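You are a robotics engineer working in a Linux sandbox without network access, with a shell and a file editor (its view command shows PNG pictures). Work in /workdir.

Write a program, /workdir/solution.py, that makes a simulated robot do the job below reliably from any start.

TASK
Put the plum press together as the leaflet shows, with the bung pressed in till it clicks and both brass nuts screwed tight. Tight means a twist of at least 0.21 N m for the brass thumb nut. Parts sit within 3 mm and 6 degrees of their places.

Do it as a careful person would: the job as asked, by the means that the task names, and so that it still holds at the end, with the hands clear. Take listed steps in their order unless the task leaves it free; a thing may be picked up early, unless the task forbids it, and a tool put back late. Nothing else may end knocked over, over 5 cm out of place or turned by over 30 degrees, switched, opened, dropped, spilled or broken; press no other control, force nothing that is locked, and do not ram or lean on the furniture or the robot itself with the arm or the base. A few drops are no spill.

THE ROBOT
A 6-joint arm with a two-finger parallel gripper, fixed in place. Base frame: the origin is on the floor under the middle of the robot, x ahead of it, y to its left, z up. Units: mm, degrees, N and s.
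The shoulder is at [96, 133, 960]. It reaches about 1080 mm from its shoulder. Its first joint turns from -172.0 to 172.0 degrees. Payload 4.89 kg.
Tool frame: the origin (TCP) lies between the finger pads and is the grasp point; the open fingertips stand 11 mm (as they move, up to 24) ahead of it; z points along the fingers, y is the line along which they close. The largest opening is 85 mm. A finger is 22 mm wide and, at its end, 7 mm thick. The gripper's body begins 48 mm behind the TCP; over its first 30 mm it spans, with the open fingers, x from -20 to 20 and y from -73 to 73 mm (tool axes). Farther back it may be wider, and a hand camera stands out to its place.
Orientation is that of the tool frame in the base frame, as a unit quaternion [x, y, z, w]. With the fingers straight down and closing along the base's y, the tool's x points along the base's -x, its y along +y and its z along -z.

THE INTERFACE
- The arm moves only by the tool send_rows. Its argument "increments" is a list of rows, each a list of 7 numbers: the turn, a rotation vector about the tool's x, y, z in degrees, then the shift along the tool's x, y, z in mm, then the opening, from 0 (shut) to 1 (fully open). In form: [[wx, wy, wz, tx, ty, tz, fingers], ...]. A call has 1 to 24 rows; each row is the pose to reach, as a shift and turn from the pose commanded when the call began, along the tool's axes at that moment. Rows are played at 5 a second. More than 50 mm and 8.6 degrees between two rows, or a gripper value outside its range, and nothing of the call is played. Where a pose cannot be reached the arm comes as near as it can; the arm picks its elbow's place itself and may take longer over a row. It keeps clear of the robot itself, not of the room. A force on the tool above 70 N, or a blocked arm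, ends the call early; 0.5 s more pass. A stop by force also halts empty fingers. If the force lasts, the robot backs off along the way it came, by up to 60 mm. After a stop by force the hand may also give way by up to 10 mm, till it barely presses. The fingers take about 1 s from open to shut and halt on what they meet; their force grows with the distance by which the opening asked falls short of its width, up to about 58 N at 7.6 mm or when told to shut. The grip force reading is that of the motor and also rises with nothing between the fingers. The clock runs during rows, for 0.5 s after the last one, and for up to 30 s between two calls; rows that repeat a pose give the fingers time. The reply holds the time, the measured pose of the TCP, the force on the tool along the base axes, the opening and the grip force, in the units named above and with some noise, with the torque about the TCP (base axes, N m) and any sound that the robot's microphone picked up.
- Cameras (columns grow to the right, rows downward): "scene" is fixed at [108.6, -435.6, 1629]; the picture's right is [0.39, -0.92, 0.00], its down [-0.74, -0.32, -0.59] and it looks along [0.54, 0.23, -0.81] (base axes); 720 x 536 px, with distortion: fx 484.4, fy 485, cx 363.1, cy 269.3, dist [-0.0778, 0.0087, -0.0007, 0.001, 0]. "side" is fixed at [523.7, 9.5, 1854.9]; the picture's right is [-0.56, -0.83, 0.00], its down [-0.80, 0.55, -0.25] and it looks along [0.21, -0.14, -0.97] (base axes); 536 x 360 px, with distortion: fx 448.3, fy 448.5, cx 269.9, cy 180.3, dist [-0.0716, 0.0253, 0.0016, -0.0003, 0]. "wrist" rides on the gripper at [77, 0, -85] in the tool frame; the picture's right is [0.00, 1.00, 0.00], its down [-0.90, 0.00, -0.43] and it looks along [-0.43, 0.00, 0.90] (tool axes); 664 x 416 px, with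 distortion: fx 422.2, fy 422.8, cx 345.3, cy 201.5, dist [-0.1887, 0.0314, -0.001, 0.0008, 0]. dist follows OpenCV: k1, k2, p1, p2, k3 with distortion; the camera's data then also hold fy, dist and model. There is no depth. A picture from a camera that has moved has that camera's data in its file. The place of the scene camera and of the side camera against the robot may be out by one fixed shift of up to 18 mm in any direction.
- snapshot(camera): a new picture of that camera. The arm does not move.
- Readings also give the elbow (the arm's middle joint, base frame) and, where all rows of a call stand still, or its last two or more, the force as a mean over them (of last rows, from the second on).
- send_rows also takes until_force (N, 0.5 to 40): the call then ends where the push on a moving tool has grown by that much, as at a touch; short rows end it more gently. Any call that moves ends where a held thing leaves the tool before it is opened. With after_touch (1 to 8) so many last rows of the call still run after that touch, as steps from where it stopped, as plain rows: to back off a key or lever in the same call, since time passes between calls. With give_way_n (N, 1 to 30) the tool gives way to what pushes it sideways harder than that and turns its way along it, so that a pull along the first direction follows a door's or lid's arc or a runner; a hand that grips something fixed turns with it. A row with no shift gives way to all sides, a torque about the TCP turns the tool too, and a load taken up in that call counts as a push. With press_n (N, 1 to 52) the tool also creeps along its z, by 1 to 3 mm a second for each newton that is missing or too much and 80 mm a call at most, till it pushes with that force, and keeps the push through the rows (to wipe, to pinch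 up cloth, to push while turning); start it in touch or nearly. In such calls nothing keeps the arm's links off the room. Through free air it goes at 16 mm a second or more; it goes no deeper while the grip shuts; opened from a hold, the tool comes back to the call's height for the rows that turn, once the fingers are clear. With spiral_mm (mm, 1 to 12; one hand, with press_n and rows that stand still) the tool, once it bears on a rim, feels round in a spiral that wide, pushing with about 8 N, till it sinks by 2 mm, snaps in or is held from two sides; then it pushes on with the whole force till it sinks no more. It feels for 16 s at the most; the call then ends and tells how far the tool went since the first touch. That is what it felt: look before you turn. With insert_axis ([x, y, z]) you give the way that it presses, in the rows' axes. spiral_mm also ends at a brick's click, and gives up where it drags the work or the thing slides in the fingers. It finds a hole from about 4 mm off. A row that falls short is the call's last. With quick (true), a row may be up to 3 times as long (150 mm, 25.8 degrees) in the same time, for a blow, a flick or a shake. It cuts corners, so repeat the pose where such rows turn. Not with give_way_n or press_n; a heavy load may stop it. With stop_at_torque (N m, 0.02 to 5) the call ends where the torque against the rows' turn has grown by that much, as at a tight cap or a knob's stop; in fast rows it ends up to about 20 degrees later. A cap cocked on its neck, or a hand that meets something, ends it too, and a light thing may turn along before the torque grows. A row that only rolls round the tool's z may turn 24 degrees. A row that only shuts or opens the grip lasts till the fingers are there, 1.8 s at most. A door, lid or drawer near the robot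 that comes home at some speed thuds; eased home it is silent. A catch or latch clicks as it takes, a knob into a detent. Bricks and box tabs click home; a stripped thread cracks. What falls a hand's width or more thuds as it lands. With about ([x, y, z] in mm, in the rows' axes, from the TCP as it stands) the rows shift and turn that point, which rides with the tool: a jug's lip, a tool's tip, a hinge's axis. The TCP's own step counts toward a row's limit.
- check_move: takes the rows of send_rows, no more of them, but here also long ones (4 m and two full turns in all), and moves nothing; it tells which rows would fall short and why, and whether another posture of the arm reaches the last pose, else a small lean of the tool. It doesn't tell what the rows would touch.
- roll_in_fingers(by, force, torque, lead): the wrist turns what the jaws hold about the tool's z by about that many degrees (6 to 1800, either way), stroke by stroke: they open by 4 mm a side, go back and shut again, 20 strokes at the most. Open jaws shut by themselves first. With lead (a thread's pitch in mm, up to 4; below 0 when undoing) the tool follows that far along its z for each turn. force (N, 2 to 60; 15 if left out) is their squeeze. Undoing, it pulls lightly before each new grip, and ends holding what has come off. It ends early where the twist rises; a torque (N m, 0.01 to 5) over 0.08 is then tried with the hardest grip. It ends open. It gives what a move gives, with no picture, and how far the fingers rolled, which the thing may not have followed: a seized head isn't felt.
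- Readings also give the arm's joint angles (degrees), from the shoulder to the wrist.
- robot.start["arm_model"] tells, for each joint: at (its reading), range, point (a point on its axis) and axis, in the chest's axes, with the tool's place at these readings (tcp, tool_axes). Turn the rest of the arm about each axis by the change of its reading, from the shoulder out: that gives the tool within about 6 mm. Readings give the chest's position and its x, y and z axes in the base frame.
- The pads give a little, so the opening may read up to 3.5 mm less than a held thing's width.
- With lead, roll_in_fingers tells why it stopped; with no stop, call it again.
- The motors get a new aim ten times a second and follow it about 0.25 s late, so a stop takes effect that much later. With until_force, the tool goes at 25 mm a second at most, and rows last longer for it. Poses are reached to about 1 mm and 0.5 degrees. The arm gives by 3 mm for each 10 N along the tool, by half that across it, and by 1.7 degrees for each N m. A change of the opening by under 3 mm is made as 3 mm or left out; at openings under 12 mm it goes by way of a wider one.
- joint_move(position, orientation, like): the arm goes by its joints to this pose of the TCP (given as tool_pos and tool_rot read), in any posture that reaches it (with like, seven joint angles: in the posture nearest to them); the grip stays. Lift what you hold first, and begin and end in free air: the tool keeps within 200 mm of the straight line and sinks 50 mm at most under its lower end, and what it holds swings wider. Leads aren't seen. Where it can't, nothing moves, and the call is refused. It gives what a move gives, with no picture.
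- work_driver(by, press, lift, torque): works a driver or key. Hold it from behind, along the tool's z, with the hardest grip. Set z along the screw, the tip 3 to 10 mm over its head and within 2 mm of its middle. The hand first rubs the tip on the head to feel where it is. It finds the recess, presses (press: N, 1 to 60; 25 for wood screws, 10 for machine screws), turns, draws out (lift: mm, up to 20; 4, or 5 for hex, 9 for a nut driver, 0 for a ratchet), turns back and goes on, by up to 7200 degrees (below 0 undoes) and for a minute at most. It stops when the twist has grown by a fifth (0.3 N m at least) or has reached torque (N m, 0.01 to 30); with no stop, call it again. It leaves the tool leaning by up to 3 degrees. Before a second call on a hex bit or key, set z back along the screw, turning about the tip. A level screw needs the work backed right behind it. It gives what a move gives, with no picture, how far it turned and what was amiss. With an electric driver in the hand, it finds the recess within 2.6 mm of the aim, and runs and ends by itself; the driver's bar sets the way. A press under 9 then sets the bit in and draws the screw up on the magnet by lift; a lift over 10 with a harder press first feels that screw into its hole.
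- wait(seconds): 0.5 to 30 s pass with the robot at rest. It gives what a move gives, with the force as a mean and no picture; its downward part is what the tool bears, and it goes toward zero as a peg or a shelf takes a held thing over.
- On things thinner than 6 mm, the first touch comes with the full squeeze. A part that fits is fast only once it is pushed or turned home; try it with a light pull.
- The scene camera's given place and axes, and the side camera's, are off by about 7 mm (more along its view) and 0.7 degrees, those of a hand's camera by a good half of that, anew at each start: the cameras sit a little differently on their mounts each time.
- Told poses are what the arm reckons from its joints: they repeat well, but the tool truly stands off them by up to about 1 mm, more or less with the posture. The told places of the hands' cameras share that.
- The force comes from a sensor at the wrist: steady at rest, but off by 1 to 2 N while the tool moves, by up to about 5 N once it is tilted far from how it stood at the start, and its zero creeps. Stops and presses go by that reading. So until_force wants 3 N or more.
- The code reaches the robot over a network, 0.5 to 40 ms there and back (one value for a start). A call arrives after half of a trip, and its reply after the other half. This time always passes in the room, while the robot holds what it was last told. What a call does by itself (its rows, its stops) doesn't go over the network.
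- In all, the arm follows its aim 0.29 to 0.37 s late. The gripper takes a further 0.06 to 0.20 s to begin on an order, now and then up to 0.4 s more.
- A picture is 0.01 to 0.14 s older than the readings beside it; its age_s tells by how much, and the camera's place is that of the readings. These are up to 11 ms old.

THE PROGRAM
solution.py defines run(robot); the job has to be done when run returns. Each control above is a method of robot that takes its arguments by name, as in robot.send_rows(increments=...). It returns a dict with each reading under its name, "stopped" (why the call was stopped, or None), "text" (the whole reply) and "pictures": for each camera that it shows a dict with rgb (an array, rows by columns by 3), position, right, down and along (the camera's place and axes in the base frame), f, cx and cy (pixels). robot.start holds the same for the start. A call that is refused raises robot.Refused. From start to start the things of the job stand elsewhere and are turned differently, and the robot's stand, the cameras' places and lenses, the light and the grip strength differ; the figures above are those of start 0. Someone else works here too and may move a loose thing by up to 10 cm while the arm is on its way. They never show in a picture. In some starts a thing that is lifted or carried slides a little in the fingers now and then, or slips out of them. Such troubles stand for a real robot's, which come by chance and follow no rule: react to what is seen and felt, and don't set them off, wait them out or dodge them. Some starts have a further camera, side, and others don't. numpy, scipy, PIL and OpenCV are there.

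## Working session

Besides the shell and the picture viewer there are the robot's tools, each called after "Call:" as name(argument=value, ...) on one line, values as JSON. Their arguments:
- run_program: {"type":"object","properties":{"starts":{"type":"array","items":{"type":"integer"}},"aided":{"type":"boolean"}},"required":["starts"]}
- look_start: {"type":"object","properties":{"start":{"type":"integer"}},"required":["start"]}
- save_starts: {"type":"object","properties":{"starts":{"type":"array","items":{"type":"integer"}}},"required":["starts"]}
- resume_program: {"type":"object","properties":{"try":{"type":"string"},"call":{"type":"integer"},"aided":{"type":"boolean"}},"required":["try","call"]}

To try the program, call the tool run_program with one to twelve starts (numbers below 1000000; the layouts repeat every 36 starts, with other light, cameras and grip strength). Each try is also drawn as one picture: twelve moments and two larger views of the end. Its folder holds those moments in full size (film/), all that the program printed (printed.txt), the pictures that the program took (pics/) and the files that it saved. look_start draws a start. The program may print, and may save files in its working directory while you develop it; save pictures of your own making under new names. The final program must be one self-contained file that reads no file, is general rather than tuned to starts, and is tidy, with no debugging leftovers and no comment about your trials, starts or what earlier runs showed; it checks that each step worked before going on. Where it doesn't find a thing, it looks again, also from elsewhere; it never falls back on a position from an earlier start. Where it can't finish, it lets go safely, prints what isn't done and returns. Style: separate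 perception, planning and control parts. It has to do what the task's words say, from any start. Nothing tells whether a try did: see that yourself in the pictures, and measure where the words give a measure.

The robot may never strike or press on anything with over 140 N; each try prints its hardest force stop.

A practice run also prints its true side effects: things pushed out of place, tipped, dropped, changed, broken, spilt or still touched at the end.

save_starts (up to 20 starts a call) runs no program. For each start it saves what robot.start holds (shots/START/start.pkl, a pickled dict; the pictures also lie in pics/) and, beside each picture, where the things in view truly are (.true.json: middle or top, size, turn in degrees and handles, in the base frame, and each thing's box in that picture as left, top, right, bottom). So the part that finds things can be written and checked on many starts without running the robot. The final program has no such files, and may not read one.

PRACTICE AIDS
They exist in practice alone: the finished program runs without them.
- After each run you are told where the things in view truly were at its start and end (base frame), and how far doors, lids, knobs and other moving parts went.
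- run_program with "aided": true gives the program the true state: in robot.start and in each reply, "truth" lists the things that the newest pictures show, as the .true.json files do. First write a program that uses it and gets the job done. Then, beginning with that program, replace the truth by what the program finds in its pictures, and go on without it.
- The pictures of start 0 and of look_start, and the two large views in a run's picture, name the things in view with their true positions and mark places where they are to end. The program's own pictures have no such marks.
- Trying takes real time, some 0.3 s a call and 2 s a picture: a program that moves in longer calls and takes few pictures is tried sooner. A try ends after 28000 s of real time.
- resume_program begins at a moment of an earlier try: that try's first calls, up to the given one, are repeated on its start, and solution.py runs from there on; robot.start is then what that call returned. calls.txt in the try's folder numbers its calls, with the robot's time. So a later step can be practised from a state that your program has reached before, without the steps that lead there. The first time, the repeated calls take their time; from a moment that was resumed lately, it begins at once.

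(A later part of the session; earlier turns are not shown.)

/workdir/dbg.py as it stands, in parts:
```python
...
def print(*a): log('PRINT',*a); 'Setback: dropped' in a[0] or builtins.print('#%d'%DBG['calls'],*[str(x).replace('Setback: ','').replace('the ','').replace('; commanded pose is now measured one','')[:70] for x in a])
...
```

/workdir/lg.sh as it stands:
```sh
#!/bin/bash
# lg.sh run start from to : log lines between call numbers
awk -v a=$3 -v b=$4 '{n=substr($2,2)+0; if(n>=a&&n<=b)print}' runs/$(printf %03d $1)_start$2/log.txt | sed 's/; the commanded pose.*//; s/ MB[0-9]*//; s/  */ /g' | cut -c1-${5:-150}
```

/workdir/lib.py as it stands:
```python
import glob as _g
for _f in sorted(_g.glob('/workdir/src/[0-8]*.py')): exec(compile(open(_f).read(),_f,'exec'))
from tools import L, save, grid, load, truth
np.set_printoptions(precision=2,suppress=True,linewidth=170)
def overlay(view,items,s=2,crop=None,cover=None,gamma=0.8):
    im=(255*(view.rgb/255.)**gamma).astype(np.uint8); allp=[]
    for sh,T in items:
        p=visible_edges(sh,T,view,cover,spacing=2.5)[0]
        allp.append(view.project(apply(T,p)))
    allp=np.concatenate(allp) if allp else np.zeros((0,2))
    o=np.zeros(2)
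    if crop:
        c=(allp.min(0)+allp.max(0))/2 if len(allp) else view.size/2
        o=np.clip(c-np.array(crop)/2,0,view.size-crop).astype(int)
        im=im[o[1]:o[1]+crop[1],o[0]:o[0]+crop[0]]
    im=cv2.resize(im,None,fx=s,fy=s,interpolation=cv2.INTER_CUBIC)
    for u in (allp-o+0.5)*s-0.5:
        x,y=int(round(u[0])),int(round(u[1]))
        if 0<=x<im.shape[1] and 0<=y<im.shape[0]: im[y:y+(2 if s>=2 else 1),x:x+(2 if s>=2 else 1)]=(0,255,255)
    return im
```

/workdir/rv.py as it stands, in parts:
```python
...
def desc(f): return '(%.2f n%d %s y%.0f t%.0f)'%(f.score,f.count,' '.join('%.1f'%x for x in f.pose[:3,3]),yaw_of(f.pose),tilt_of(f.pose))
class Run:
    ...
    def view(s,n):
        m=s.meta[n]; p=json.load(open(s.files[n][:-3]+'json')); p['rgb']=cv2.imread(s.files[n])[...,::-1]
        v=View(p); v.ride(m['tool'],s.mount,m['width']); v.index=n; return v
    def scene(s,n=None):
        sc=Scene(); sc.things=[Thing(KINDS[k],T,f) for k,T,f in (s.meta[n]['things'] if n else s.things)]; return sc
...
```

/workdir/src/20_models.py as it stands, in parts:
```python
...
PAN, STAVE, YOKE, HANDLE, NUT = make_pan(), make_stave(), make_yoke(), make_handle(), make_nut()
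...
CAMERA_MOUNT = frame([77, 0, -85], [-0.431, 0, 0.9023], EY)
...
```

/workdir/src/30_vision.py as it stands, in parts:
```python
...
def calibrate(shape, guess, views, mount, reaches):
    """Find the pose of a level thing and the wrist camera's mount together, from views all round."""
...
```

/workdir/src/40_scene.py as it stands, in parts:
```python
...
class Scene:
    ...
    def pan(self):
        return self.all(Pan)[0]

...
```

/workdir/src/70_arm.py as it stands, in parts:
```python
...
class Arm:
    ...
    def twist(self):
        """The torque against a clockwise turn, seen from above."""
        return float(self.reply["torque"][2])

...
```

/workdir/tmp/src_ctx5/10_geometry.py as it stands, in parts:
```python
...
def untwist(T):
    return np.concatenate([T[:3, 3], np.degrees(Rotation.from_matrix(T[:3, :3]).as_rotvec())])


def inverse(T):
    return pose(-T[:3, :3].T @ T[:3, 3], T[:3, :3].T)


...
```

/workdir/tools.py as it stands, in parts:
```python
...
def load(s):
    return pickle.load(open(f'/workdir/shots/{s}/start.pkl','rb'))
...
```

Call:
run_program(starts=[27,28,29,30,31,33,34,35])

```text
start 27: the program ran to its end; ended at 1118 s after 570 calls; force stops 0; side effects: none; picture: runs/019_start27/film.png
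truly, at the start (base frame, mm): plum press pan middle [657.0, -285.0, 823.0], turned 63.0 degrees; press stave middle [777.0, -56.0, 786.0], turned -135.0 degrees; press stave middle [739.0, -95.0, 786.0], turned -135.0 degrees; press stave middle [813.0, -91.0, 786.0], turned -135.0 degrees; press stave middle [774.0, -130.0, 786.0], turned -135.0 degrees; press stave middle [848.0, -126.0, 786.0], turned -135.0 degrees; press stave middle [809.0, -165.0, 786.0], turned -135.0 degrees; press stave middle [884.0, -162.0, 786.0], turned -135.0 degrees; press stave middle [845.0, -201.0, 786.0], turned -135.0 degrees; press stave middle [919.0, -197.0, 786.0], turned -135.0 degrees; press stave middle [880.0, -236.0, 786.0], turned -135.0 degrees; press hoop middle [1060.0, -124.0, 758.0], turned -45.0 degrees; press piston middle [886.0, 77.0, 797.0], turned 81.0 degrees; press yoke middle [507.0, -551.0, 812.0], turned -129.0 degrees; press handle middle [448.0, -504.0, 764.0], turned -129.0 degrees; brass thumb nut middle [411.0, -351.0, 753.0], turned -128.0 degrees
truly, at the end (base frame, mm): plum press pan middle [656.0, -287.0, 823.0], turned 66.0 degrees; press stave middle [644.0, -233.0, 800.0], turned 174.0 degrees; press stave middle [671.0, -245.0, 800.0], turned 138.0 degrees; press stave middle [682.0, -298.0, 800.0], turned 66.0 degrees; press stave middle [685.0, -270.0, 800.0], turned 102.0 degrees; press stave middle [663.0, -321.0, 800.0], turned -150.0 degrees; press stave middle [616.0, -240.0, 800.0], turned -150.0 degrees; press stave middle [634.0, -326.0, 800.0], turned 174.0 degrees; press stave middle [597.0, -261.0, 800.0], turned 66.0 degrees; press stave middle [594.0, -290.0, 800.0], turned 102.0 degrees; press stave middle [608.0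, -315.0, 800.0], turned 138.0 degrees; press hoop middle [640.0, -280.0, 837.0], turned -15.0 degrees; press piston middle [640.0, -281.0, 799.0], turned 42.0 degrees; press yoke middle [639.0, -280.0, 903.0], turned -114.0 degrees; press handle middle [639.0, -280.0, 947.0], turned -113.0 degrees; brass thumb nut middle [676.0, -197.0, 899.0], turned -35.0 degrees
#73 DROP bung [ 728. -321.  813.] r98
#318 DROP hoop [1051. -122.  947.] r439
#407 DROP nut [ 509. -541.  810.] r291
END 1118.3 #570 CPU 181 MB312 fitted 17

start 28: the program ran to its end; ended at 1468 s after 711 calls; force stops 0; side effects: none; picture: runs/019_start28/film.png
truly, at the start (base frame, mm): plum press pan middle [738.0, -138.0, 823.0], turned -133.0 degrees; press stave middle [845.0, 88.0, 786.0], turned -137.0 degrees; press stave middle [805.0, 51.0, 786.0], turned -137.0 degrees; press stave middle [879.0, 51.0, 786.0], turned -137.0 degrees; press stave middle [838.0, 14.0, 786.0], turned -137.0 degrees; press stave middle [913.0, 15.0, 786.0], turned -137.0 degrees; press stave middle [872.0, -23.0, 786.0], turned -137.0 degrees; press stave middle [947.0, -22.0, 786.0], turned -137.0 degrees; press stave middle [906.0, -60.0, 786.0], turned -137.0 degrees; press stave middle [981.0, -59.0, 786.0], turned -137.0 degrees; press stave middle [940.0, -96.0, 786.0], turned -137.0 degrees; press hoop middle [1063.0, 97.0, 764.0], turned -12.0 degrees; press piston middle [973.0, 202.0, 797.0], turned -45.0 degrees; press yoke middle [580.0, -396.0, 812.0], turned -135.0 degrees; press handle middle [605.0, -293.0, 764.0], turned -137.0 degrees; brass thumb nut middle [573.0, -231.0, 764.0], turned 90.0 degrees
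truly, at the end (base frame, mm): plum press pan middle [738.0, -138.0, 823.0], turned -133.0 degrees; press stave middle [798.0, -155.0, 800.0], turned 84.0 degrees; press stave middle [771.0, -107.0, 800.0], turned 156.0 degrees; press stave middle [761.0, -196.0, 800.0], turned -169.0 degrees; press stave middle [793.0, -127.0, 800.0], turned 120.0 degrees; press stave middle [732.0, -193.0, 800.0], turned 156.0 degrees; press stave middle [743.0, -104.0, 800.0], turned -168.0 degrees; press stave middle [705.0, -145.0, 800.0], turned 83.0 degrees; press stave middle [786.0, -182.0, 800.0], turned -133.0 degrees; press stave middle [711.0, -173.0, 800.0], turned 120.0 degrees; press stave middle [717.0, -118.0, 800.0], turned -132.0 degrees; press hoop middle [752.0, -150.0, 837.0], turned -61.0 degrees; press piston middle [752.0, -151.0, 799.0], turned -118.0 degrees; press yoke middle [751.0, -150.0, 903.0], turned -133.0 degrees; press handle middle [751.0, -150.0, 947.0], turned -133.0 degrees; brass thumb nut middle [812.0, -84.0, 899.0], turned 99.0 degrees
#191 DROP stave [ 819. -141.  927.] r68
#322 DROP stave [782. -55. 952.] r100
#364 stave has slid in fingers, or pan has moved.
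#370 stave has slid in fingers, or pan has moved.
#372 stave has slid in fingers, or pan has moved.
#387 stave has slid in fingers, or pan has moved.
#389 stave has slid in fingers, or pan has moved.
#393 stave has to be taken anew.
#637 DROP handle [ 606. -292.  914.] r204
#658 fingers missed handle.
END 1467.6 #711 CPU 529 MB316 fitted 17

start 29: the program ran to its end; ended at 1474 s after 514 calls; force stops 0; side effects: none; picture: runs/019_start29/film.png
truly, at the start (base frame, mm): plum press pan middle [581.0, -298.0, 823.0], turned -32.0 degrees; press stave middle [699.0, -62.0, 786.0], turned -133.0 degrees; press stave middle [661.0, -102.0, 786.0], turned -133.0 degrees; press stave middle [735.0, -96.0, 786.0], turned -133.0 degrees; press stave middle [698.0, -136.0, 786.0], turned -133.0 degrees; press stave middle [772.0, -130.0, 786.0], turned -133.0 degrees; press stave middle [734.0, -170.0, 786.0], turned -133.0 degrees; press stave middle [808.0, -164.0, 786.0], turned -133.0 degrees; press stave middle [771.0, -204.0, 786.0], turned -133.0 degrees; press stave middle [845.0, -198.0, 786.0], turned -133.0 degrees; press stave middle [807.0, -239.0, 786.0], turned -133.0 degrees; press hoop middle [945.0, -42.0, 763.0], turned -158.0 degrees; press piston middle [740.0, 2.0, 797.0], turned -6.0 degrees; press yoke middle [439.0, -537.0, 812.0], turned -135.0 degrees; press handle middle [386.0, -484.0, 764.0], turned -135.0 degrees; brass thumb nut middle [385.0, -314.0, 748.0], turned 133.0 degrees
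truly, at the end (base frame, mm): plum press pan middle [581.0, -298.0, 823.0], turned -32.0 degrees; press stave middle [634.0, -264.0, 800.0], turned 112.0 degrees; press stave middle [615.0, -243.0, 800.0], turned 148.0 degrees; press stave middle [634.0, -293.0, 801.0], turned 76.0 degrees; press stave middle [589.0, -237.0, 801.0], turned -176.0 degrees; press stave middle [562.0, -249.0, 801.0], turned -140.0 degrees; press stave middle [619.0, -317.0, 801.0], turned -140.0 degrees; press stave middle [545.0, -272.0, 800.0], turned 76.0 degrees; press stave middle [594.0, -330.0, 800.0], turned -176.0 degrees; press stave middle [546.0, -301.0, 801.0], turned 112.0 degrees; press stave middle [566.0, -322.0, 800.0], turned 148.0 degrees; press hoop middle [613.0, -258.0, 819.0], turned 140.0 degrees; press piston middle [740.0, 2.0, 797.0], turned -6.0 degrees; press yoke middle [439.0, -537.0, 812.0], turned -135.0 degrees; press handle middle [386.0, -484.0, 764.0], turned -135.0 degrees; brass thumb nut middle [385.0, -314.0, 748.0], turned 133.0 degrees
#29 A view is left out: arm fell short of its goal.
#191 DROP stave [ 560. -247.  901.] r47
#281 DROP stave [ 632. -192.  926.] r100
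#358 DROP hoop [ 590. -283.  899.] r0
#435 there is no way to move stave.
#441 there is no way to move stave.
#447 there is no way to move stave.
#453 there is no way to move stave.
#459 there is no way to move stave.
#465 there is no way to move stave.
#471 there is no way to move stave.
#477 there is no way to move stave.
#483 there is no way to move stave.
#489 there is no way to move stave.
#495 there is no way to move stave.
#501 there is no way to move stave.
#507 there is no way to move stave.
#513 there is no way to move stave.
#513 Stopped: stave could not be put in its place. Not done: stave, hoop, p
END 1473.7 #514 CPU 1221 MB304 fitted 8

start 30: the program ran to its end; ended at 1087 s after 546 calls; force stops 0; side effects: none; picture: runs/019_start30/film.png
truly, at the start (base frame, mm): plum press pan middle [575.0, -285.0, 823.0], turned -132.0 degrees; press stave middle [673.0, -26.0, 786.0], turned -135.0 degrees; press stave middle [634.0, -65.0, 786.0], turned -135.0 degrees; press stave middle [708.0, -62.0, 786.0], turned -135.0 degrees; press stave middle [669.0, -100.0, 786.0], turned -135.0 degrees; press stave middle [743.0, -98.0, 786.0], turned -135.0 degrees; press stave middle [704.0, -136.0, 786.0], turned -135.0 degrees; press stave middle [778.0, -133.0, 786.0], turned -135.0 degrees; press stave middle [739.0, -172.0, 786.0], turned -135.0 degrees; press stave middle [813.0, -169.0, 786.0], turned -135.0 degrees; press stave middle [774.0, -207.0, 786.0], turned -135.0 degrees; press hoop middle [863.0, -31.0, 764.0], turned 113.0 degrees; press piston middle [823.0, 107.0, 790.0], turned 47.0 degrees; press yoke middle [411.0, -503.0, 812.0], turned -131.0 degrees; press handle middle [355.0, -454.0, 764.0], turned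 -131.0 degrees; brass thumb nut middle [379.0, -301.0, 752.0], turned 18.0 degrees
truly, at the end (base frame, mm): plum press pan middle [575.0, -285.0, 823.0], turned -132.0 degrees; press stave middle [578.0, -251.0, 800.0], turned -168.0 degrees; press stave middle [608.0, -254.0, 800.0], turned 155.0 degrees; press stave middle [635.0, -302.0, 800.0], turned 83.0 degrees; press stave middle [629.0, -273.0, 800.0], turned 119.0 degrees; press stave middle [623.0, -328.0, 800.0], turned 47.0 degrees; press stave middle [554.0, -265.0, 800.0], turned 46.0 degrees; press stave middle [569.0, -340.0, 800.0], turned 155.0 degrees; press stave middle [598.0, -343.0, 800.0], turned -169.0 degrees; press stave middle [548.0, -320.0, 800.0], turned 119.0 degrees; press stave middle [542.0, -292.0, 800.0], turned 83.0 degrees; press hoop middle [589.0, -297.0, 837.0], turned 113.0 degrees; press piston middle [589.0, -297.0, 799.0], turned 22.0 degrees; press yoke middle [588.0, -297.0, 903.0], turned -132.0 degrees; press handle middle [588.0, -297.0, 947.0], turned -133.0 degrees; brass thumb nut middle [649.0, -230.0, 899.0], turned 113.0 degrees
#29 A view is left out: arm fell short of its goal.
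#74 DROP bung [ 515. -232.  814.] r98
#260 DROP stave [ 578. -252.  927.] r47
#319 DROP piston [714. -78. 980.] r245
END 1087.5 #546 CPU 185 MB306 fitted 17

start 31: the program ran to its end; ended at 1704 s after 555 calls; force stops 0; side effects: none; picture: runs/019_start31/film.png
truly, at the start (base frame, mm): plum press pan middle [762.0, -272.0, 823.0], turned 134.0 degrees; press stave middle [785.0, 7.0, 786.0], turned -135.0 degrees; press stave middle [746.0, -32.0, 786.0], turned -135.0 degrees; press stave middle [820.0, -28.0, 786.0], turned -135.0 degrees; press stave middle [781.0, -67.0, 786.0], turned -135.0 degrees; press stave middle [856.0, -64.0, 786.0], turned -135.0 degrees; press stave middle [817.0, -103.0, 786.0], turned -135.0 degrees; press stave middle [891.0, -99.0, 786.0], turned -135.0 degrees; press stave middle [852.0, -138.0, 786.0], turned -135.0 degrees; press stave middle [926.0, -134.0, 786.0], turned -135.0 degrees; press stave middle [887.0, -173.0, 786.0], turned -135.0 degrees; press hoop middle [1015.0, -39.0, 764.0], turned -94.0 degrees; press piston middle [906.0, 108.0, 797.0], turned -105.0 degrees; press yoke middle [550.0, -454.0, 812.0], turned -123.0 degrees; press handle middle [523.0, -404.0, 764.0], turned -132.0 degrees; brass thumb nut middle [506.0, -292.0, 764.0], turned -150.0 degrees
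truly, at the end (base frame, mm): plum press pan middle [762.0, -272.0, 823.0], turned 134.0 degrees; press stave middle [785.0, 7.0, 786.0], turned -135.0 degrees; press stave middle [746.0, -32.0, 786.0], turned -135.0 degrees; press stave middle [820.0, -28.0, 786.0], turned -135.0 degrees; press stave middle [781.0, -67.0, 786.0], turned -135.0 degrees; press stave middle [856.0, -64.0, 786.0], turned -135.0 degrees; press stave middle [817.0, -103.0, 786.0], turned -135.0 degrees; press stave middle [891.0, -99.0, 786.0], turned -135.0 degrees; press stave middle [852.0, -138.0, 786.0], turned -135.0 degrees; press stave middle [926.0, -134.0, 786.0], turned -135.0 degrees; press stave middle [887.0, -173.0, 786.0], turned -135.0 degrees; press hoop middle [1015.0, -39.0, 764.0], turned -94.0 degrees; press piston middle [906.0, 108.0, 797.0], turned -105.0 degrees; press yoke middle [550.0, -454.0, 812.0], turned -123.0 degrees; press handle middle [523.0, -404.0, 764.0], turned -132.0 degrees; brass thumb nut middle [506.0, -292.0, 764.0], turned -150.0 degrees
#534 A view is left out: arm fell short of its goal.
#554 Stopped: a nut is not to be seen. Not done: bung, stave, hoop, piston,
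END 1704.1 #555 CPU 2097 MB386 fitted 0

start 33: the program ran to its end; ended at 990 s after 420 calls; force stops 0; side effects: none; picture: runs/019_start33/film.png
truly, at the start (base frame, mm): plum press pan middle [687.0, -317.0, 823.0], turned 62.0 degrees; press stave middle [750.0, -28.0, 786.0], turned -135.0 degrees; press stave middle [711.0, -67.0, 786.0], turned -135.0 degrees; press stave middle [785.0, -63.0, 786.0], turned -135.0 degrees; press stave middle [746.0, -102.0, 786.0], turned -135.0 degrees; press stave middle [820.0, -99.0, 786.0], turned -135.0 degrees; press stave middle [781.0, -138.0, 786.0], turned -135.0 degrees; press stave middle [856.0, -134.0, 786.0], turned -135.0 degrees; press stave middle [817.0, -173.0, 786.0], turned -135.0 degrees; press stave middle [891.0, -169.0, 786.0], turned -135.0 degrees; press stave middle [852.0, -208.0, 786.0], turned -135.0 degrees; press hoop middle [1020.0, -67.0, 759.0], turned 175.0 degrees; press piston middle [843.0, 23.0, 797.0], turned -135.0 degrees; press yoke middle [474.0, -502.0, 812.0], turned -135.0 degrees; press handle middle [552.0, -491.0, 748.0], turned 46.0 degrees; brass thumb nut middle [333.0, -353.0, 748.0], turned 75.0 degrees
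truly, at the end (base frame, mm): plum press pan middle [687.0, -317.0, 823.0], turned 62.0 degrees; press stave middle [650.0, -198.0, 744.0], turned 135.0 degrees; press stave middle [704.0, -276.0, 800.0], turned 134.0 degrees; press stave middle [718.0, -302.0, 800.0], turned 98.0 degrees; press stave middle [650.0, -267.0, 800.0], turned -153.0 degrees; press stave middle [629.0, -287.0, 800.0], turned 62.0 degrees; press stave middle [712.0, -330.0, 800.0], turned 62.0 degrees; press stave middle [663.0, -355.0, 800.0], turned 170.0 degrees; press stave middle [692.0, -350.0, 800.0], turned -154.0 degrees; press stave middle [638.0, -341.0, 800.0], turned 134.0 degrees; press stave middle [625.0, -316.0, 800.0], turned 98.0 degrees; press hoop middle [1020.0, -67.0, 759.0], turned 175.0 degrees; press piston middle [843.0, 23.0, 797.0], turned -135.0 degrees; press yoke middle [474.0, -502.0, 812.0], turned -135.0 degrees; press handle middle [552.0, -491.0, 748.0], turned 46.0 degrees; brass thumb nut middle [333.0, -353.0, 748.0], turned 75.0 degrees
#73 DROP bung [ 583. -395.  963.] r123
#294 DROP stave [ 713. -234.  976.] r85
#340 there is no way to move stave.
#347 there is no way to move stave.
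#353 there is no way to move stave.
#359 there is no way to move stave.
#365 there is no way to move stave.
#371 there is no way to move stave.
#377 there is no way to move stave.
#383 there is no way to move stave.
#389 there is no way to move stave.
#395 there is no way to move stave.
#401 there is no way to move stave.
#407 there is no way to move stave.
#413 there is no way to move stave.
#419 there is no way to move stave.
#419 Stopped: stave could not be put in its place. Not done: stave, hoop, p
END  989.7 #420 CPU 405 MB314 fitted 10

start 34: the program ran to its end; ended at 2565 s after 1000 calls; force stops 0; side effects: none; picture: runs/019_start34/film.png
truly, at the start (base frame, mm): plum press pan middle [697.0, -215.0, 823.0], turned -45.0 degrees; press stave middle [820.0, 42.0, 786.0], turned -135.0 degrees; press stave middle [781.0, 4.0, 786.0], turned -135.0 degrees; press stave middle [856.0, 7.0, 786.0], turned -135.0 degrees; press stave middle [817.0, -32.0, 786.0], turned -135.0 degrees; press stave middle [891.0, -28.0, 786.0], turned -135.0 degrees; press stave middle [852.0, -67.0, 786.0], turned -135.0 degrees; press stave middle [926.0, -64.0, 786.0], turned -135.0 degrees; press stave middle [887.0, -103.0, 786.0], turned -135.0 degrees; press stave middle [962.0, -99.0, 786.0], turned -135.0 degrees; press stave middle [923.0, -138.0, 786.0], turned -135.0 degrees; press hoop middle [1060.0, -3.0, 763.0], turned -133.0 degrees; press piston middle [1013.0, 127.0, 792.0], turned 107.0 degrees; press yoke middle [544.0, -431.0, 812.0], turned -135.0 degrees; press handle middle [522.0, -366.0, 764.0], turned 49.0 degrees; brass thumb nut middle [587.0, -116.0, 748.0], turned -157.0 degrees
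truly, at the end (base frame, mm): plum press pan middle [697.0, -215.0, 823.0], turned -45.0 degrees; press stave middle [757.0, -195.0, 800.0], turned 99.0 degrees; press stave middle [743.0, -169.0, 800.0], turned 135.0 degrees; press stave middle [750.0, -222.0, 801.0], turned -117.0 degrees; press stave middle [690.0, -163.0, 801.0], turned -153.0 degrees; press stave middle [730.0, -242.0, 801.0], turned -153.0 degrees; press stave middle [717.0, -158.0, 801.0], turned 171.0 degrees; press stave middle [703.0, -246.0, 801.0], turned 171.0 degrees; press stave middle [668.0, -181.0, 800.0], turned 63.0 degrees; press stave middle [692.0, -226.0, 808.0], turned 137.0 degrees; press stave middle [663.0, -209.0, 800.0], turned 99.0 degrees; press hoop middle [677.0, -204.0, 819.0], turned 89.0 degrees; press piston middle [711.0, -202.0, 799.0], turned 74.0 degrees; press yoke middle [670.0, -317.0, 774.0], turned -36.0 degrees; press handle middle [522.0, -366.0, 764.0], turned 49.0 degrees; brass thumb nut middle [587.0, -116.0, 748.0], turned -157.0 degrees
#72 fingers missed bung.
#87 fingers missed bung.
#102 fingers missed bung.
#117 fingers missed bung.
#132 fingers missed bung.
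#172 DROP bung [ 553. -316.  809.] r192
#207 fingers missed bung.
#222 fingers missed bung.
#393 DROP stave [ 787. -105.  926.] r124
#558 DROP yoke [ 697. -222.  963.] r24
#689 hoop does not go down to its place.
#712 fingers missed hoop.
#743 DROP hoop [ 710. -203.  899.] r0
#814 there is no way to move stave.
#834 there is no way to move stave.
#840 there is no way to move stave.
#846 there is no way to move stave.
#854 there is no way to move stave.
#860 there is no way to move stave.
#880 there is no way to move stave.
#900 there is no way to move stave.
#920 there is no way to move stave.
#940 there is no way to move stave.
#946 there is no way to move stave.
#952 there is no way to move stave.
#973 there is no way to move stave.
#999 there is no way to move stave.
#999 Stopped: stave could not be put in its place. Not done: stave, hoop, y
END 2565.3 #1000 CPU 2600 MB313 fitted 11

start 35: the program ran to its end; ended at 1586 s after 728 calls; force stops 0; side effects: none; picture: runs/019_start35/film.png
truly, at the start (base frame, mm): plum press pan middle [720.0, -297.0, 823.0], turned 57.0 degrees; press stave middle [767.0, -1.0, 786.0], turned -128.0 degrees; press stave middle [733.0, -44.0, 786.0], turned -128.0 degrees; press stave middle [806.0, -31.0, 786.0], turned -128.0 degrees; press stave middle [772.0, -75.0, 786.0], turned -128.0 degrees; press stave middle [846.0, -62.0, 786.0], turned -128.0 degrees; press stave middle [812.0, -106.0, 786.0], turned -128.0 degrees; press stave middle [885.0, -93.0, 786.0], turned -128.0 degrees; press stave middle [851.0, -136.0, 786.0], turned -128.0 degrees; press stave middle [924.0, -124.0, 786.0], turned -128.0 degrees; press stave middle [891.0, -167.0, 786.0], turned -128.0 degrees; press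 hoop middle [1035.0, -17.0, 760.0], turned 27.0 degrees; press piston middle [892.0, 36.0, 797.0], turned 28.0 degrees; press yoke middle [509.0, -467.0, 812.0], turned -135.0 degrees; press handle middle [456.0, -414.0, 764.0], turned -135.0 degrees; brass thumb nut middle [509.0, -274.0, 753.0], turned -41.0 degrees
truly, at the end (base frame, mm): plum press pan middle [707.0, -354.0, 823.0], turned 83.0 degrees; press stave middle [710.0, -310.0, 800.0], turned 155.0 degrees; press stave middle [681.0, -307.0, 801.0], turned -169.0 degrees; press stave middle [645.0, -347.0, 801.0], turned 83.0 degrees; press stave middle [657.0, -322.0, 801.0], turned -133.0 degrees; press stave middle [725.0, -386.0, 801.0], turned -133.0 degrees; press stave middle [738.0, -359.0, 801.0], turned 83.0 degrees; press stave middle [733.0, -329.0, 801.0], turned 119.0 degrees; press stave middle [698.0, -396.0, 801.0], turned -169.0 degrees; press stave middle [671.0, -393.0, 801.0], turned 155.0 degrees; press stave middle [650.0, -374.0, 801.0], turned 119.0 degrees; press hoop middle [695.0, -353.0, 838.0], turned 31.0 degrees; press piston middle [690.0, -352.0, 799.0], turned 21.0 degrees; press yoke middle [689.0, -353.0, 903.0], turned -97.0 degrees; press handle middle [456.0, -414.0, 764.0], turned -135.0 degrees; brass thumb nut middle [681.0, -236.0, 753.0], turned -20.0 degrees
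#29 A view is left out: arm fell short of its goal.
#159 DROP stave [ 693. -332.  975.] r47
#458 nut does not go down to its place.
#510 nut does not go down to its place.
#519 pan is not to be seen.
#552 pan is not to be seen.
#560 pan is not to be seen.
#564 DROP nut [ 660. -250. 1048.] r54
#564 A view is left out: dropped.
#568 pan is not to be seen.
#711 A view is left out: arm fell short of its goal.
#727 Stopped: a nut is not to be seen. Not done: nut, handle.
END 1586.3 #728 CPU 439 MB302 fitted 14
```

```bash
cd /workdir; ./lg.sh 19 31 28 110 170 | grep -E "cand (nut|bung|handle)|PRINT" | head -24; python - <<'E'
import json,glob
f=sorted(glob.glob('shots/31/**/*.true.json',recursive=True))
for g in f:
    d=json.load(open(g)); d=d if isinstance(d,list) else d.get('things',d)
    for t in d:
        if any(k in str(t.get('name')) for k in ('nut','bung','handle')): print(g.split('/')[-1],t)
E
```

```text
 154.3 #67 cand handle v 24,26,28,30 (0.29 n131 551.3 -479.6 764.6 y58 t18) (0.25 n114 560.7 -455.1 772.2 y38 t12) (0.23 n131 586.7 -426.7 771.7 y-118 t7) 26.2s
 195.9 #74 cand handle v 69,71,74 (0.18 n324 542.4 -485.9 768.7 y-121 t91) (0.16 n321 542.6 -486.0 767.3 y59 t89) (0.15 n309 553.2 -468.5 763.7 y58 t3) 1.8s
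 207.8 #80 cand handle v 76,78,80 (0.29 n147 552.2 -450.7 776.7 y-131 t55) (0.17 n273 558.1 -460.9 764.5 y58 t1) (0.16 n256 569.8 -448.8 769.2 y-121 t97) 1.9s
 207.8 #80 cand nut v 24,26,28,30 (0.15 n181 428.9 -281.8 750.6 y72 t46) (0.15 n165 511.3 -290.6 758.7 y0 t6) (0.14 n178 430.8 -280.7 745.7 y1 t26) 2.7s
 222.2 #86 cand nut v 82,84,86 (0.13 n314 423.7 -280.1 751.8 y-156 t50) (0.12 n331 421.0 -279.2 751.3 y-160 t32) (0.12 n280 421.7 -288.0 754.1 y-40 t54) 1.6s
 230.6 #92 cand nut v 88,90,92 (0.16 n326 511.6 -283.8 764.4 y-120 t2) (0.13 n293 511.2 -287.7 758.8 y2 t15) (0.11 n318 512.1 -284.6 767.6 y41 t22) 1.1s
 230.6 #92 cand nut v 24,26,28,30 (0.15 n181 428.9 -281.8 750.6 y72 t46) (0.15 n165 511.3 -290.6 758.7 y0 t6) (0.14 n178 430.8 -280.7 745.7 y1 t26) 2.7s
 242.3 #98 cand nut v 94,96,98 (0.22 n311 434.3 -276.1 749.4 y-158 t35) (0.16 n306 427.0 -291.3 752.1 y160 t37) (0.14 n270 433.5 -279.6 744.5 y3 t26) 1.4s
 251.4 #104 cand nut v 100,102,104 (0.16 n327 500.3 -282.8 764.7 y-0 t5) (0.13 n294 513.7 -291.4 758.8 y0 t3) (0.11 n504 503.5 -284.2 764.1 y-180 t179) 1.2s
 251.4 #104 cand bung v 24,26,28,30 (0.10 n114 329.3 -462.3 743.7 y144 t79) (0.10 n101 534.6 -382.3 767.3 y72 t33) (0.08 n97 535.2 -381.8 767.2 y144 t16) 9.8s
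000_scene.true.json {'name': 'press handle', 'centre': [523.0, -404.0, 764.0], 'size': [136.0, 24.0, 16.0], 'yaw': -132.0, 'tilt': 0, 'foot_top_z': [756.0, 772.0], 'box': [431, 206, 445, 221]}
000_scene.true.json {'name': 'brass thumb nut', 'centre': [506.0, -292.0, 764.0], 'size': [29.0, 29.0, 16.0], 'yaw': -150.0, 'tilt': 0, 'foot_top_z': [756.0, 772.0], 'box': [456, 232, 470, 246]}
000_side.true.json {'name': 'press handle', 'centre': [523.0, -404.0, 764.0], 'size': [136.0, 24.0, 16.0], 'yaw': -132.0, 'tilt': 0, 'foot_top_z': [756.0, 772.0], 'box': [250, 236, 264, 272]}
000_side.true.json {'name': 'brass thumb nut', 'centre': [506.0, -292.0, 764.0], 'size': [29.0, 29.0, 16.0], 'yaw': -150.0, 'tilt': 0, 'foot_top_z': [756.0, 772.0], 'box': [237, 225, 244, 232]}
000_wrist.true.json {'name': 'press handle', 'centre': [523.0, -404.0, 764.0], 'size': [136.0, 24.0, 16.0], 'yaw': -132.0, 'tilt': 0, 'foot_top_z': [756.0, 772.0], 'box': [-19, 38, 58, 121]}
000_wrist.true.json {'name': 'brass thumb nut', 'centre': [506.0, -292.0, 764.0], 'size': [29.0, 29.0, 16.0], 'yaw': -150.0, 'tilt': 0, 'foot_top_z': [756.0, 772.0], 'box': [68, 28, 103, 63]}
```

```bash
cd /workdir; ./lg.sh 19 35 395 565 140 | grep -vE "pan v .* 0\.[45]" | head -75
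```

```text
 840.6 #395 touch [-0.5 -0.2 2.9] F [ 0.9 0.2 -2.1]
 843.4 #398 check yoke v 398 0.55 n573 [-0.7 -0.1 -0.3 0.1 -0. -0.2]
 843.4 #398 PLAN nut [ 509. -274. 752.] t90 rest [ 393. -388. 770.] w28 lean 0/0 acc 1.5/0.0 4s
 853.6 #401 check nut v 401 0.57 n134 [-0. 0.4 0. -0. 0. -0.6]
 859.0 #404 grip w 26.8 F [-0.5 -0.7 1.4]
 863.2 #407 held nut v 407 0.70 n120 [-0.1 -0.2 -0.3 0.2 0.5 -0.1] w26.8
 866.5 #410 held nut v 410 0.65 n120 [ 0.1 0. -0.1 0. 0.1 -0.1] w26.8
 869.3 #412 touch [-0.2 0.1 1.2] F [0.3 0.1 1.1]
 880.3 #421 cand nut v 417,419,421 (0.49 n367 393.5 -388.3 768.6 y-177 t90) (0.37 n325 393.4 -383.3 768.5 y-92 t90) (0.20 n311 393.9 -384.4 
 880.3 #421 PLAN nut [ 393. -388. 769.] t90 final [ 752. -211. 906.] w28 lean 45/45 acc 0.0/0.0 1s
 891.1 #425 check nut v 425 0.59 n139 [-0.1 0.4 0. -0. 0. 0.5]
 896.2 #428 grip w 26.8 F [0.1 0.9 2. ]
 905.7 #432 held nut v 432 0.64 n126 [ 1.2 -0.3 -0.5 0.1 1.2 -0.3] w26.8
 908.9 #435 held nut v 435 0.69 n127 [ 0.6 -0. -0.7 0.1 0.4 0.3] w26.8
 912.0 #437 touch [ 0.7 -0.3 5.7] F [ 1.5 -0.8 0. ]
 913.4 #438 touch [ 0.8 -0.3 8.6] F [ 1.5 -1.1 0.5]
 913.4 #439 ! stopped in row 3: it sank and bears again, or is held from two sides
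 917.9 #439 press 10 {'rows': 3, 'spiral_mm': 2} [ 767.4 -200. 917.8] F [ 3.9 -1.3 -0.4] w 26.8
 920.8 #443 held nut v 443 0.70 n128 [ 0.2 -0. -0.3 -0.1 0.6 -0.1] w26.8
 923.8 #445 touch [1. 0.3 5.9] F [ 4.6 -0.9 -5.8]
 925.4 #446 touch [0.5 0.4 8.8] F [ 1.2 -0.9 -0.4]
 925.4 #447 ! None ['the tool went since the first touch: [0.9, -0.2, -0.1]']
 942.7 #447 press 10 {'rows': 3, 'spiral_mm': 2} [ 766.2 -199.4 917.8] F [0.4 1.6 7. ] w 26.8
 946.5 #452 held nut v 452 0.72 n122 [ 0.1 0. -0. -0.1 0.6 -0.2] w26.8
 949.5 #454 touch [0.9 0.1 6.1] F [ 1.8 -1.4 -0.3]
 950.9 #455 touch [1. 0.1 9.2] F [ 0.9 -1.4 0.8]
 950.9 #456 ! stopped in row 3: it sank and bears again, or is held from two sides
 957.1 #456 press 10 {'rows': 3, 'spiral_mm': 2} [ 769.1 -199.2 918. ] F [ 2.3 -1.2 -0.3] w 26.8
 959.3 #458 PRINT Setback: the nut does not go down to its place.
 959.3 #458 PLAN nut [ 753. -210. 922.] t1 final [ 655. -361. 906.] w27 lean 43/42 acc 0.0/0.0 1s
 968.4 #461 held nut v 461 0.68 n120 [-0.3 -0. 0.5 -0.1 0.2 -0.1] w26.8
 982.4 #470 held nut v 470 0.72 n115 [ 0.1 0. -0.1 -0.1 0.3 -0.2] w26.8
 985.4 #472 touch [0.1 0.6 5.7] F [-0.6 0.6 1.7]
 986.8 #473 touch [0.1 0.6 8.6] F [-0.1 0.3 1.7]
 986.8 #474 ! None ['the tool went since the first touch: [-0.8, -0.7, 0.0]']
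1004.0 #474 press 10 {'rows': 3, 'spiral_mm': 2} [ 645. -370.6 918.5] F [ 4.7 -2.2 7.3] w 26.8
1007.9 #479 held nut v 479 0.70 n109 [-0.1 -0. 0.1 0.1 0.3 -0. ] w26.8
1025.8 #488 touch [0.3 0.7 5.8] F [-0.1 -0.1 1.9]
1027.1 #489 touch [0.3 0.7 8.8] F [-0.3 0.4 2.7]
1027.1 #490 ! None ['the tool went since the first touch: [-1.9, -2.9, 0.0]']
1044.4 #490 press 10 {'rows': 3, 'spiral_mm': 2} [ 639.5 -371.5 918.3] F [-7.5 3.4 9.4] w 26.8
1047.3 #494 held nut v 494 0.74 n107 [-0. 0.1 -0. -0. 0.2 0.2] w26.8
1064.7 #502 touch [0. 0.2 8. ] F [-0.7 0.3 1.6]
1064.7 #503 ! None ['the tool went since the first touch: [-1.8, -10.6, -1.3]']
1081.6 #503 press 10 {'rows': 3, 'spiral_mm': 5} [ 637.8 -382.9 919.3] F [-1.5 -1.4 6. ] w 26.8
1082.8 #504 touch [-0.7 -0.9 11.6] F [-0.4 0.2 1.7]
1082.8 #505 ! stopped in row 3: it sank and bears again, or is held from two sides
1087.9 #505 press 10 {'rows': 3, 'spiral_mm': 2} [ 635.5 -383.1 919.1] F [-4.4 0.4 1.6] w 26.8
1092.8 #510 PRINT Setback: the nut does not go down to its place.
1092.8 #510 PLAN nut [ 650. -356. 921.] t0 final [ 752. -212. 906.] w27 lean 41/41 acc 0.0/0.0 1s
1102.2 #513 held nut v 513 0.77 n126 [ 0.1 0. 1.6 0.2 -13.4 0.2] w26.8
1111.0 #519 pan v 515,517,519 0.06 n1920 [-0.4 -2.3] -0.3
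1111.0 #519 pan v 515,517,519 0.12 n1782 [-16.7 -44.5] 6.0
1111.0 #519 pan v 515,517,519 0.12 n1829 [-15.5 -43.1] -174.3
1111.0 #519 pan v 515,517,519 0.12 n1815 [-14.6 -42.7] -12.5
1111.0 #519 pan v 515,517,519 0.12 n1916 [-29.4 -41. ] -179.7
1111.0 #519 pan v 515,517,519 0.10 n1842 [-24.6 -53. ] -174.5
1111.0 #519 pan v 515,517,519 0.07 n1899 [-24.8 -52.8] -39.6
1111.0 #519 pan v 515,517,519 0.09 n1824 [-15. -44.8] -91.2
1111.0 #519 PRINT Setback: the pan is not to be seen.
1111.0 #519 PLAN nut [ 751. -214. 944.] t13 rest [864. -11. 770.] w27 lean 41/35 acc 0.0/0.0 2s
1124.7 #521 held nut v 521 0.66 n129 [-0.8 0. 1. 0.1 -0.8 0.2] w26.8
1128.0 #524 held nut v 524 0.59 n128 [-0.3 -0. 0.3 0. -0.1 -0.1] w26.8
1146.3 #536 cand nut v 531,533,536 (0.52 n287 864.5 -11.3 768.2 y70 t90) (0.29 n301 860.3 -8.8 768.2 y-35 t90) (0.16 n314 862.2 -9.8 768.5 y
1146.3 #536 PLAN nut [865. -11. 768.] t90 final [ 649. -359. 906.] w28 lean 45/45 acc 0.0/0.0 1s
1154.1 #539 check nut v 539 0.59 n135 [-0.3 0.1 -0. -0. -0. -0.9]
1159.5 #542 grip w 26.8 F [-1.1 2. 1.7]
1168.8 #546 held nut v 546 0.65 n126 [ 0.5 -0.2 -0.1 0.2 1. 0.1] w26.8
1168.8 #546 pan v 546 0.07 n949 [-1.5 0.1] -2.0
1177.5 #552 pan v 548,550,552 0.13 n2114 [-16. -48.6] 3.3
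1177.5 #552 pan v 548,550,552 0.13 n2240 [-16. -48.6] -176.7
1177.5 #552 pan v 548,550,552 0.09 n2099 [-15.5 -48.2] -97.0
1177.5 #552 pan v 548,550,552 0.12 n2166 [-25.7 -37.2] -1.7
1177.5 #552 pan v 548,550,552 0.10 n2070 [-15.1 -48.4] -30.4
1177.5 #552 pan v 548,550,552 0.10 n2291 [-25.8 -37. ] -178.7
```

```bash
cd /workdir; export OMP_NUM_THREADS=1; ./lg.sh 19 31 1 66 150 | grep -vE "check stave" | head -24; python rv.py 19 31 88 90 92 24 26 28 -g 3 -o a
```

```text
 3.6 #2 cand pan v 2 (0.38 n491 739.3 -277.0 740.0 y134 t0) 3.3s
 18.0 #10 calib (0.31 n5836 742.5 -277.0 736.5 y135 t0) [ 1.7 -3.7 -2.4 -0.5 -0.1 -0.9]
 18.0 #10 cand rack v 2,4,6,8,10 (0.26 n546 874.0 -28.1 740.0 y46 t0) (0.23 n505 829.8 14.7 740.0 y46 t0) (0.19 n488 931.4 -498.3 740.0 y49 t0) 4.4s
 18.0 #10 board rack (0.25 n1108 873.1 -27.2 740.0 y-134 t0)
 18.0 #10 cand tray v 2,4,6,8,10 (0.19 n571 495.0 -408.4 740.0 y58 t0) (0.14 n622 485.3 -395.8 740.0 y148 t0) (0.13 n790 918.3 -467.6 740.0 y49 t0) 4.
 18.0 #10 board tray (0.19 n1010 492.4 -406.5 740.0 y-123 t0)
 31.7 #12 cand tray v 2,4,6,8,10,12 (0.21 n638 491.7 -413.7 740.0 y58 t0) (0.13 n678 485.3 -395.8 740.0 y148 t0) (0.13 n618 483.4 -404.8 740.0 y55 t0)
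 31.7 #12 board tray (0.25 n1087 488.4 -411.5 740.0 y-122 t0)
 39.4 #14 cand leaflet v 2,4,6,8,10,12,14 (0.32 n493 836.1 -405.5 741.7 y-131 t0) (0.28 n489 858.1 -380.0 741.7 y-131 t0) (0.27 n517 812.0 -433.8 741.
 75.4 #30 check yoke v 26,28,30 0.27 n2019 [ 0.4 0.2 -1.4 -0.8 -0. 0.1]
 75.4 #30 cand hoop v 16,18,20,22 (0.22 n763 1004.2 -28.3 756.9 y-144 t1) (0.21 n625 1017.9 -32.4 746.2 y0 t2) (0.21 n636 1007.8 -41.9 750.7 y0 t0) 6.
 93.4 #37 cand hoop v 33,35,37 (0.21 n1015 1007.1 -36.7 750.1 y0 t0) (0.18 n1146 1013.7 -24.0 755.4 y30 t2) (0.14 n1169 1003.6 -33.1 768.4 y-110 t14) 
 104.5 #43 cand hoop v 39,41,43 (0.15 n1143 749.7 -268.0 767.4 y-0 t4) (0.14 n1137 752.0 -277.3 771.1 y0 t3) (0.12 n1185 748.9 -264.3 780.5 y-60 t10) 
 113.3 #49 cand hoop v 45,47,49 (0.14 n1109 741.8 -262.5 776.8 y150 t7) (0.10 n1143 750.4 -244.3 787.7 y172 t18) (0.10 n1132 747.0 -247.6 780.9 y-30 t
 113.3 #49 cand piston v 16,18,20,22 (0.16 n285 907.6 114.4 749.9 y-0 t0) (0.14 n310 736.5 -255.7 786.0 y90 t30) (0.15 n273 742.0 -257.3 778.7 y164 t2
 134.2 #55 cand piston v 51,53,55 (0.22 n416 914.0 108.9 750.5 y-120 t0) (0.19 n412 905.4 114.3 749.1 y-0 t1) (0.13 n414 898.7 107.9 749.4 y0 t0) 1.4s
 144.7 #61 cand piston v 57,59,61 (0.12 n505 741.4 -230.8 790.9 y-175 t30) (0.11 n497 730.4 -239.8 788.9 y68 t27) (0.11 n480 748.7 -261.7 785.3 y127 t
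```

View /workdir/tmp/a.png

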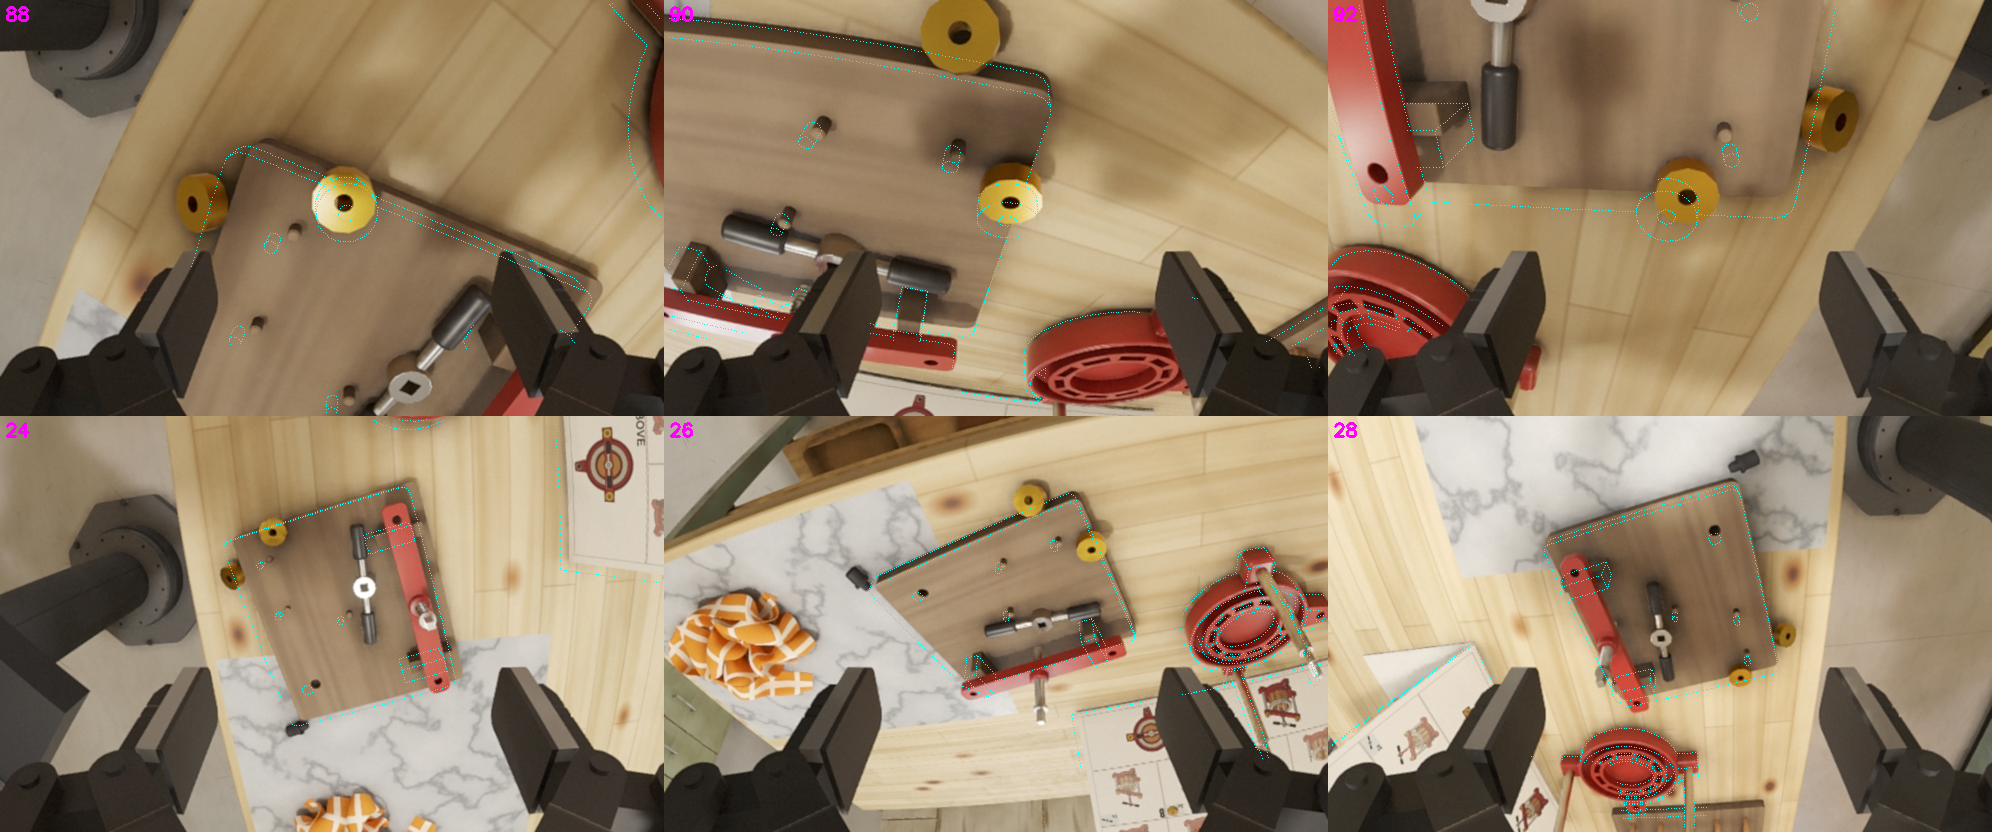

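```bash
cd /workdir; export OMP_NUM_THREADS=1 OPENBLAS_NUM_THREADS=1; grep -H "calib" runs/01[789]_*/log.txt | sed 's/runs.//; s/.log.txt.*calib//; s/  */ /g'; cat > tmp/t3.py <<'E'
import sys; sys.path.insert(0,'/workdir')
from rv import *
r=Run(19,31); V=[r.view(n) for n in (2,4,6,8,10)]; T0=r.scene(4).pan.pose
for tilt in ((0,0,0),(1,0,0),(-1,0,0),(0,1,0),(0,-1,0)):
    t0=time.time(); f,m=calibrate(PAN,T0,V,CAMERA_MOUNT@twist(np.array([0,0,0,*tilt],float)),(14,12,10,8,6,4,3,2,1.5,1.5)); print(tilt,desc(f),untwist(inverse(CAMERA_MOUNT)@m),'%.1fs'%(time.time()-t0))
for reaches in ((24,20,17,14,12,10,8,6,4,3,2,1.5,1.5),(14,14,14,12,12,10,10,8,8,6,6,4,3,2,1.5,1.5)):
    f,m=calibrate(PAN,T0,V,CAMERA_MOUNT,reaches); print(desc(f),untwist(inverse(CAMERA_MOUNT)@m))
E
python tmp/t3.py
```

```text
017_start0 (0.52 n6213 707.5 -194.4 740.1 y-130 t0) [-2.2 1.1 10.6 -0.2 0. 0.1]
017_start1 (0.48 n6065 743.7 -321.3 739.9 y147 t0) [ 5.3 -2.2 1.3 -0. 0.2 -0.5]
017_start3 (0.45 n6048 717.8 -305.1 739.9 y-151 t0) [-4.9 2.5 -0.6 -0.1 0.1 -0. ]
017_start4 (0.48 n5811 711.6 -139.0 740.2 y142 t0) [-0. -0.6 -8.2 0.1 0. -0.3]
017_start5 (0.53 n6077 701.8 -115.4 739.4 y-135 t0) [ 1.2 -0.7 2.8 0. 0.3 0.2]
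017_start6 (0.48 n6228 665.9 -289.7 740.5 y-128 t0) [ 3.1 -1.6 11.9 0.1 -0.2 -0.2]
017_start7 (0.43 n5891 813.6 -272.6 740.1 y-41 t0) [-0.2 4.6 0.8 -0.1 0.1 -0.1]
017_start9 (0.52 n5975 730.2 -289.2 739.5 y-42 t0) [ 5.8 0.6 0.2 -0.1 0.3 -0.3]
018_start10 (0.55 n6085 657.6 -330.2 739.8 y-42 t0) [-1.4 -0.5 6.1 0.1 0.6 0.2]
018_start11 (0.53 n5959 708.9 -232.8 739.6 y132 t0) [ 1.5 -2.9 5. -0.2 0.1 -0.1]
018_start19 (0.49 n6012 639.4 -196.9 739.3 y-149 t0) [-4.1 -2.5 -4. 0.2 0.1 -0. ]
018_start23 (0.55 n5910 641.6 -263.0 741.0 y-8 t0) [ 0.2 4.5 -1.2 -0.5 -0.1 -0.1]
018_start24 (0.54 n5969 769.5 -184.2 739.8 y-123 t0) [ 2.1 1.4 -5.2 0. -0.2 0.1]
018_start3 (0.46 n6039 717.8 -305.1 739.8 y-151 t0) [-5.1 2.2 -0.3 -0.1 0.1 -0.1]
018_start7 (0.43 n5919 813.5 -272.6 740.0 y-41 t0) [-0.2 4.6 0.8 -0.1 0.1 -0.1]
018_start8 (0.43 n6075 682.0 -164.0 739.2 y-120 t0) [-0.8 0.4 4. -0.5 -0.1 0.3]
019_start27 (0.53 n5976 640.8 -277.4 739.8 y63 t0) [-2.3 0.6 -8.7 -0.1 0.2 -0. ]
019_start28 (0.49 n6141 752.0 -150.0 740.6 y-133 t0) [ 0.8 0.8 2.6 0.2 -0.2 0.1]
019_start29 (0.59 n5940 590.5 -283.1 740.4 y-32 t0) [ 0.4 2.1 -5.8 0.1 -0.1 -0.2]
019_start30 (0.54 n6307 588.3 -297.3 740.8 y-132 t0) [-2. 0.3 13.7 -0.2 0.3 -0.7]
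019_start31 (0.31 n5836 742.5 -277.0 736.5 y135 t0) [ 1.7 -3.7 -2.4 -0.5 -0.1 -0.9]
019_start33 (0.45 n5961 671.0 -308.4 739.8 y62 t0) [ 0.8 -2. -9. 0. -0.3 0.3]
019_start34 (0.55 n6094 710.3 -202.6 740.5 y-45 t0) [ 0.2 -1.4 8.3 -0.2 0.1 -0.2]
019_start35 (0.51 n5946 704.3 -286.8 739.3 y58 t0) [-2. -2.6 -4.5 -0.6 0.1 -0.1]
(0, 0, 0) (0.31 n5882 742.5 -277.0 736.5 y135 t0) [ 1.72 -3.73 -2.45 -0.5  -0.07 -0.9 ] 0.5s
(1, 0, 0) (0.30 n5861 738.9 -278.0 735.5 y135 t0) [-0.55 -6.75 -1.62 -0.48 -0.05 -1.09] 0.4s
(-1, 0, 0) (0.35 n5907 747.2 -282.5 745.9 y133 t0) [  0.63  11.39 -11.08   0.03  -0.36   0.18] 0.4s
(0, 1, 0) (0.31 n5885 742.5 -277.0 736.5 y135 t0) [ 1.7  -3.74 -2.45 -0.5  -0.06 -0.91] 0.5s
(0, -1, 0) (0.34 n5902 743.9 -283.0 737.7 y134 t0) [-2.92 -0.38 -3.37 -0.53 -0.12 -0.61] 0.5s
(0.53 n5896 748.3 -284.5 739.9 y134 t0) [-2.68  4.19 -4.66 -0.57 -0.14 -0.28]
(0.53 n5896 748.3 -284.5 739.9 y134 t0) [-2.68  4.19 -4.66 -0.57 -0.14 -0.28]
```

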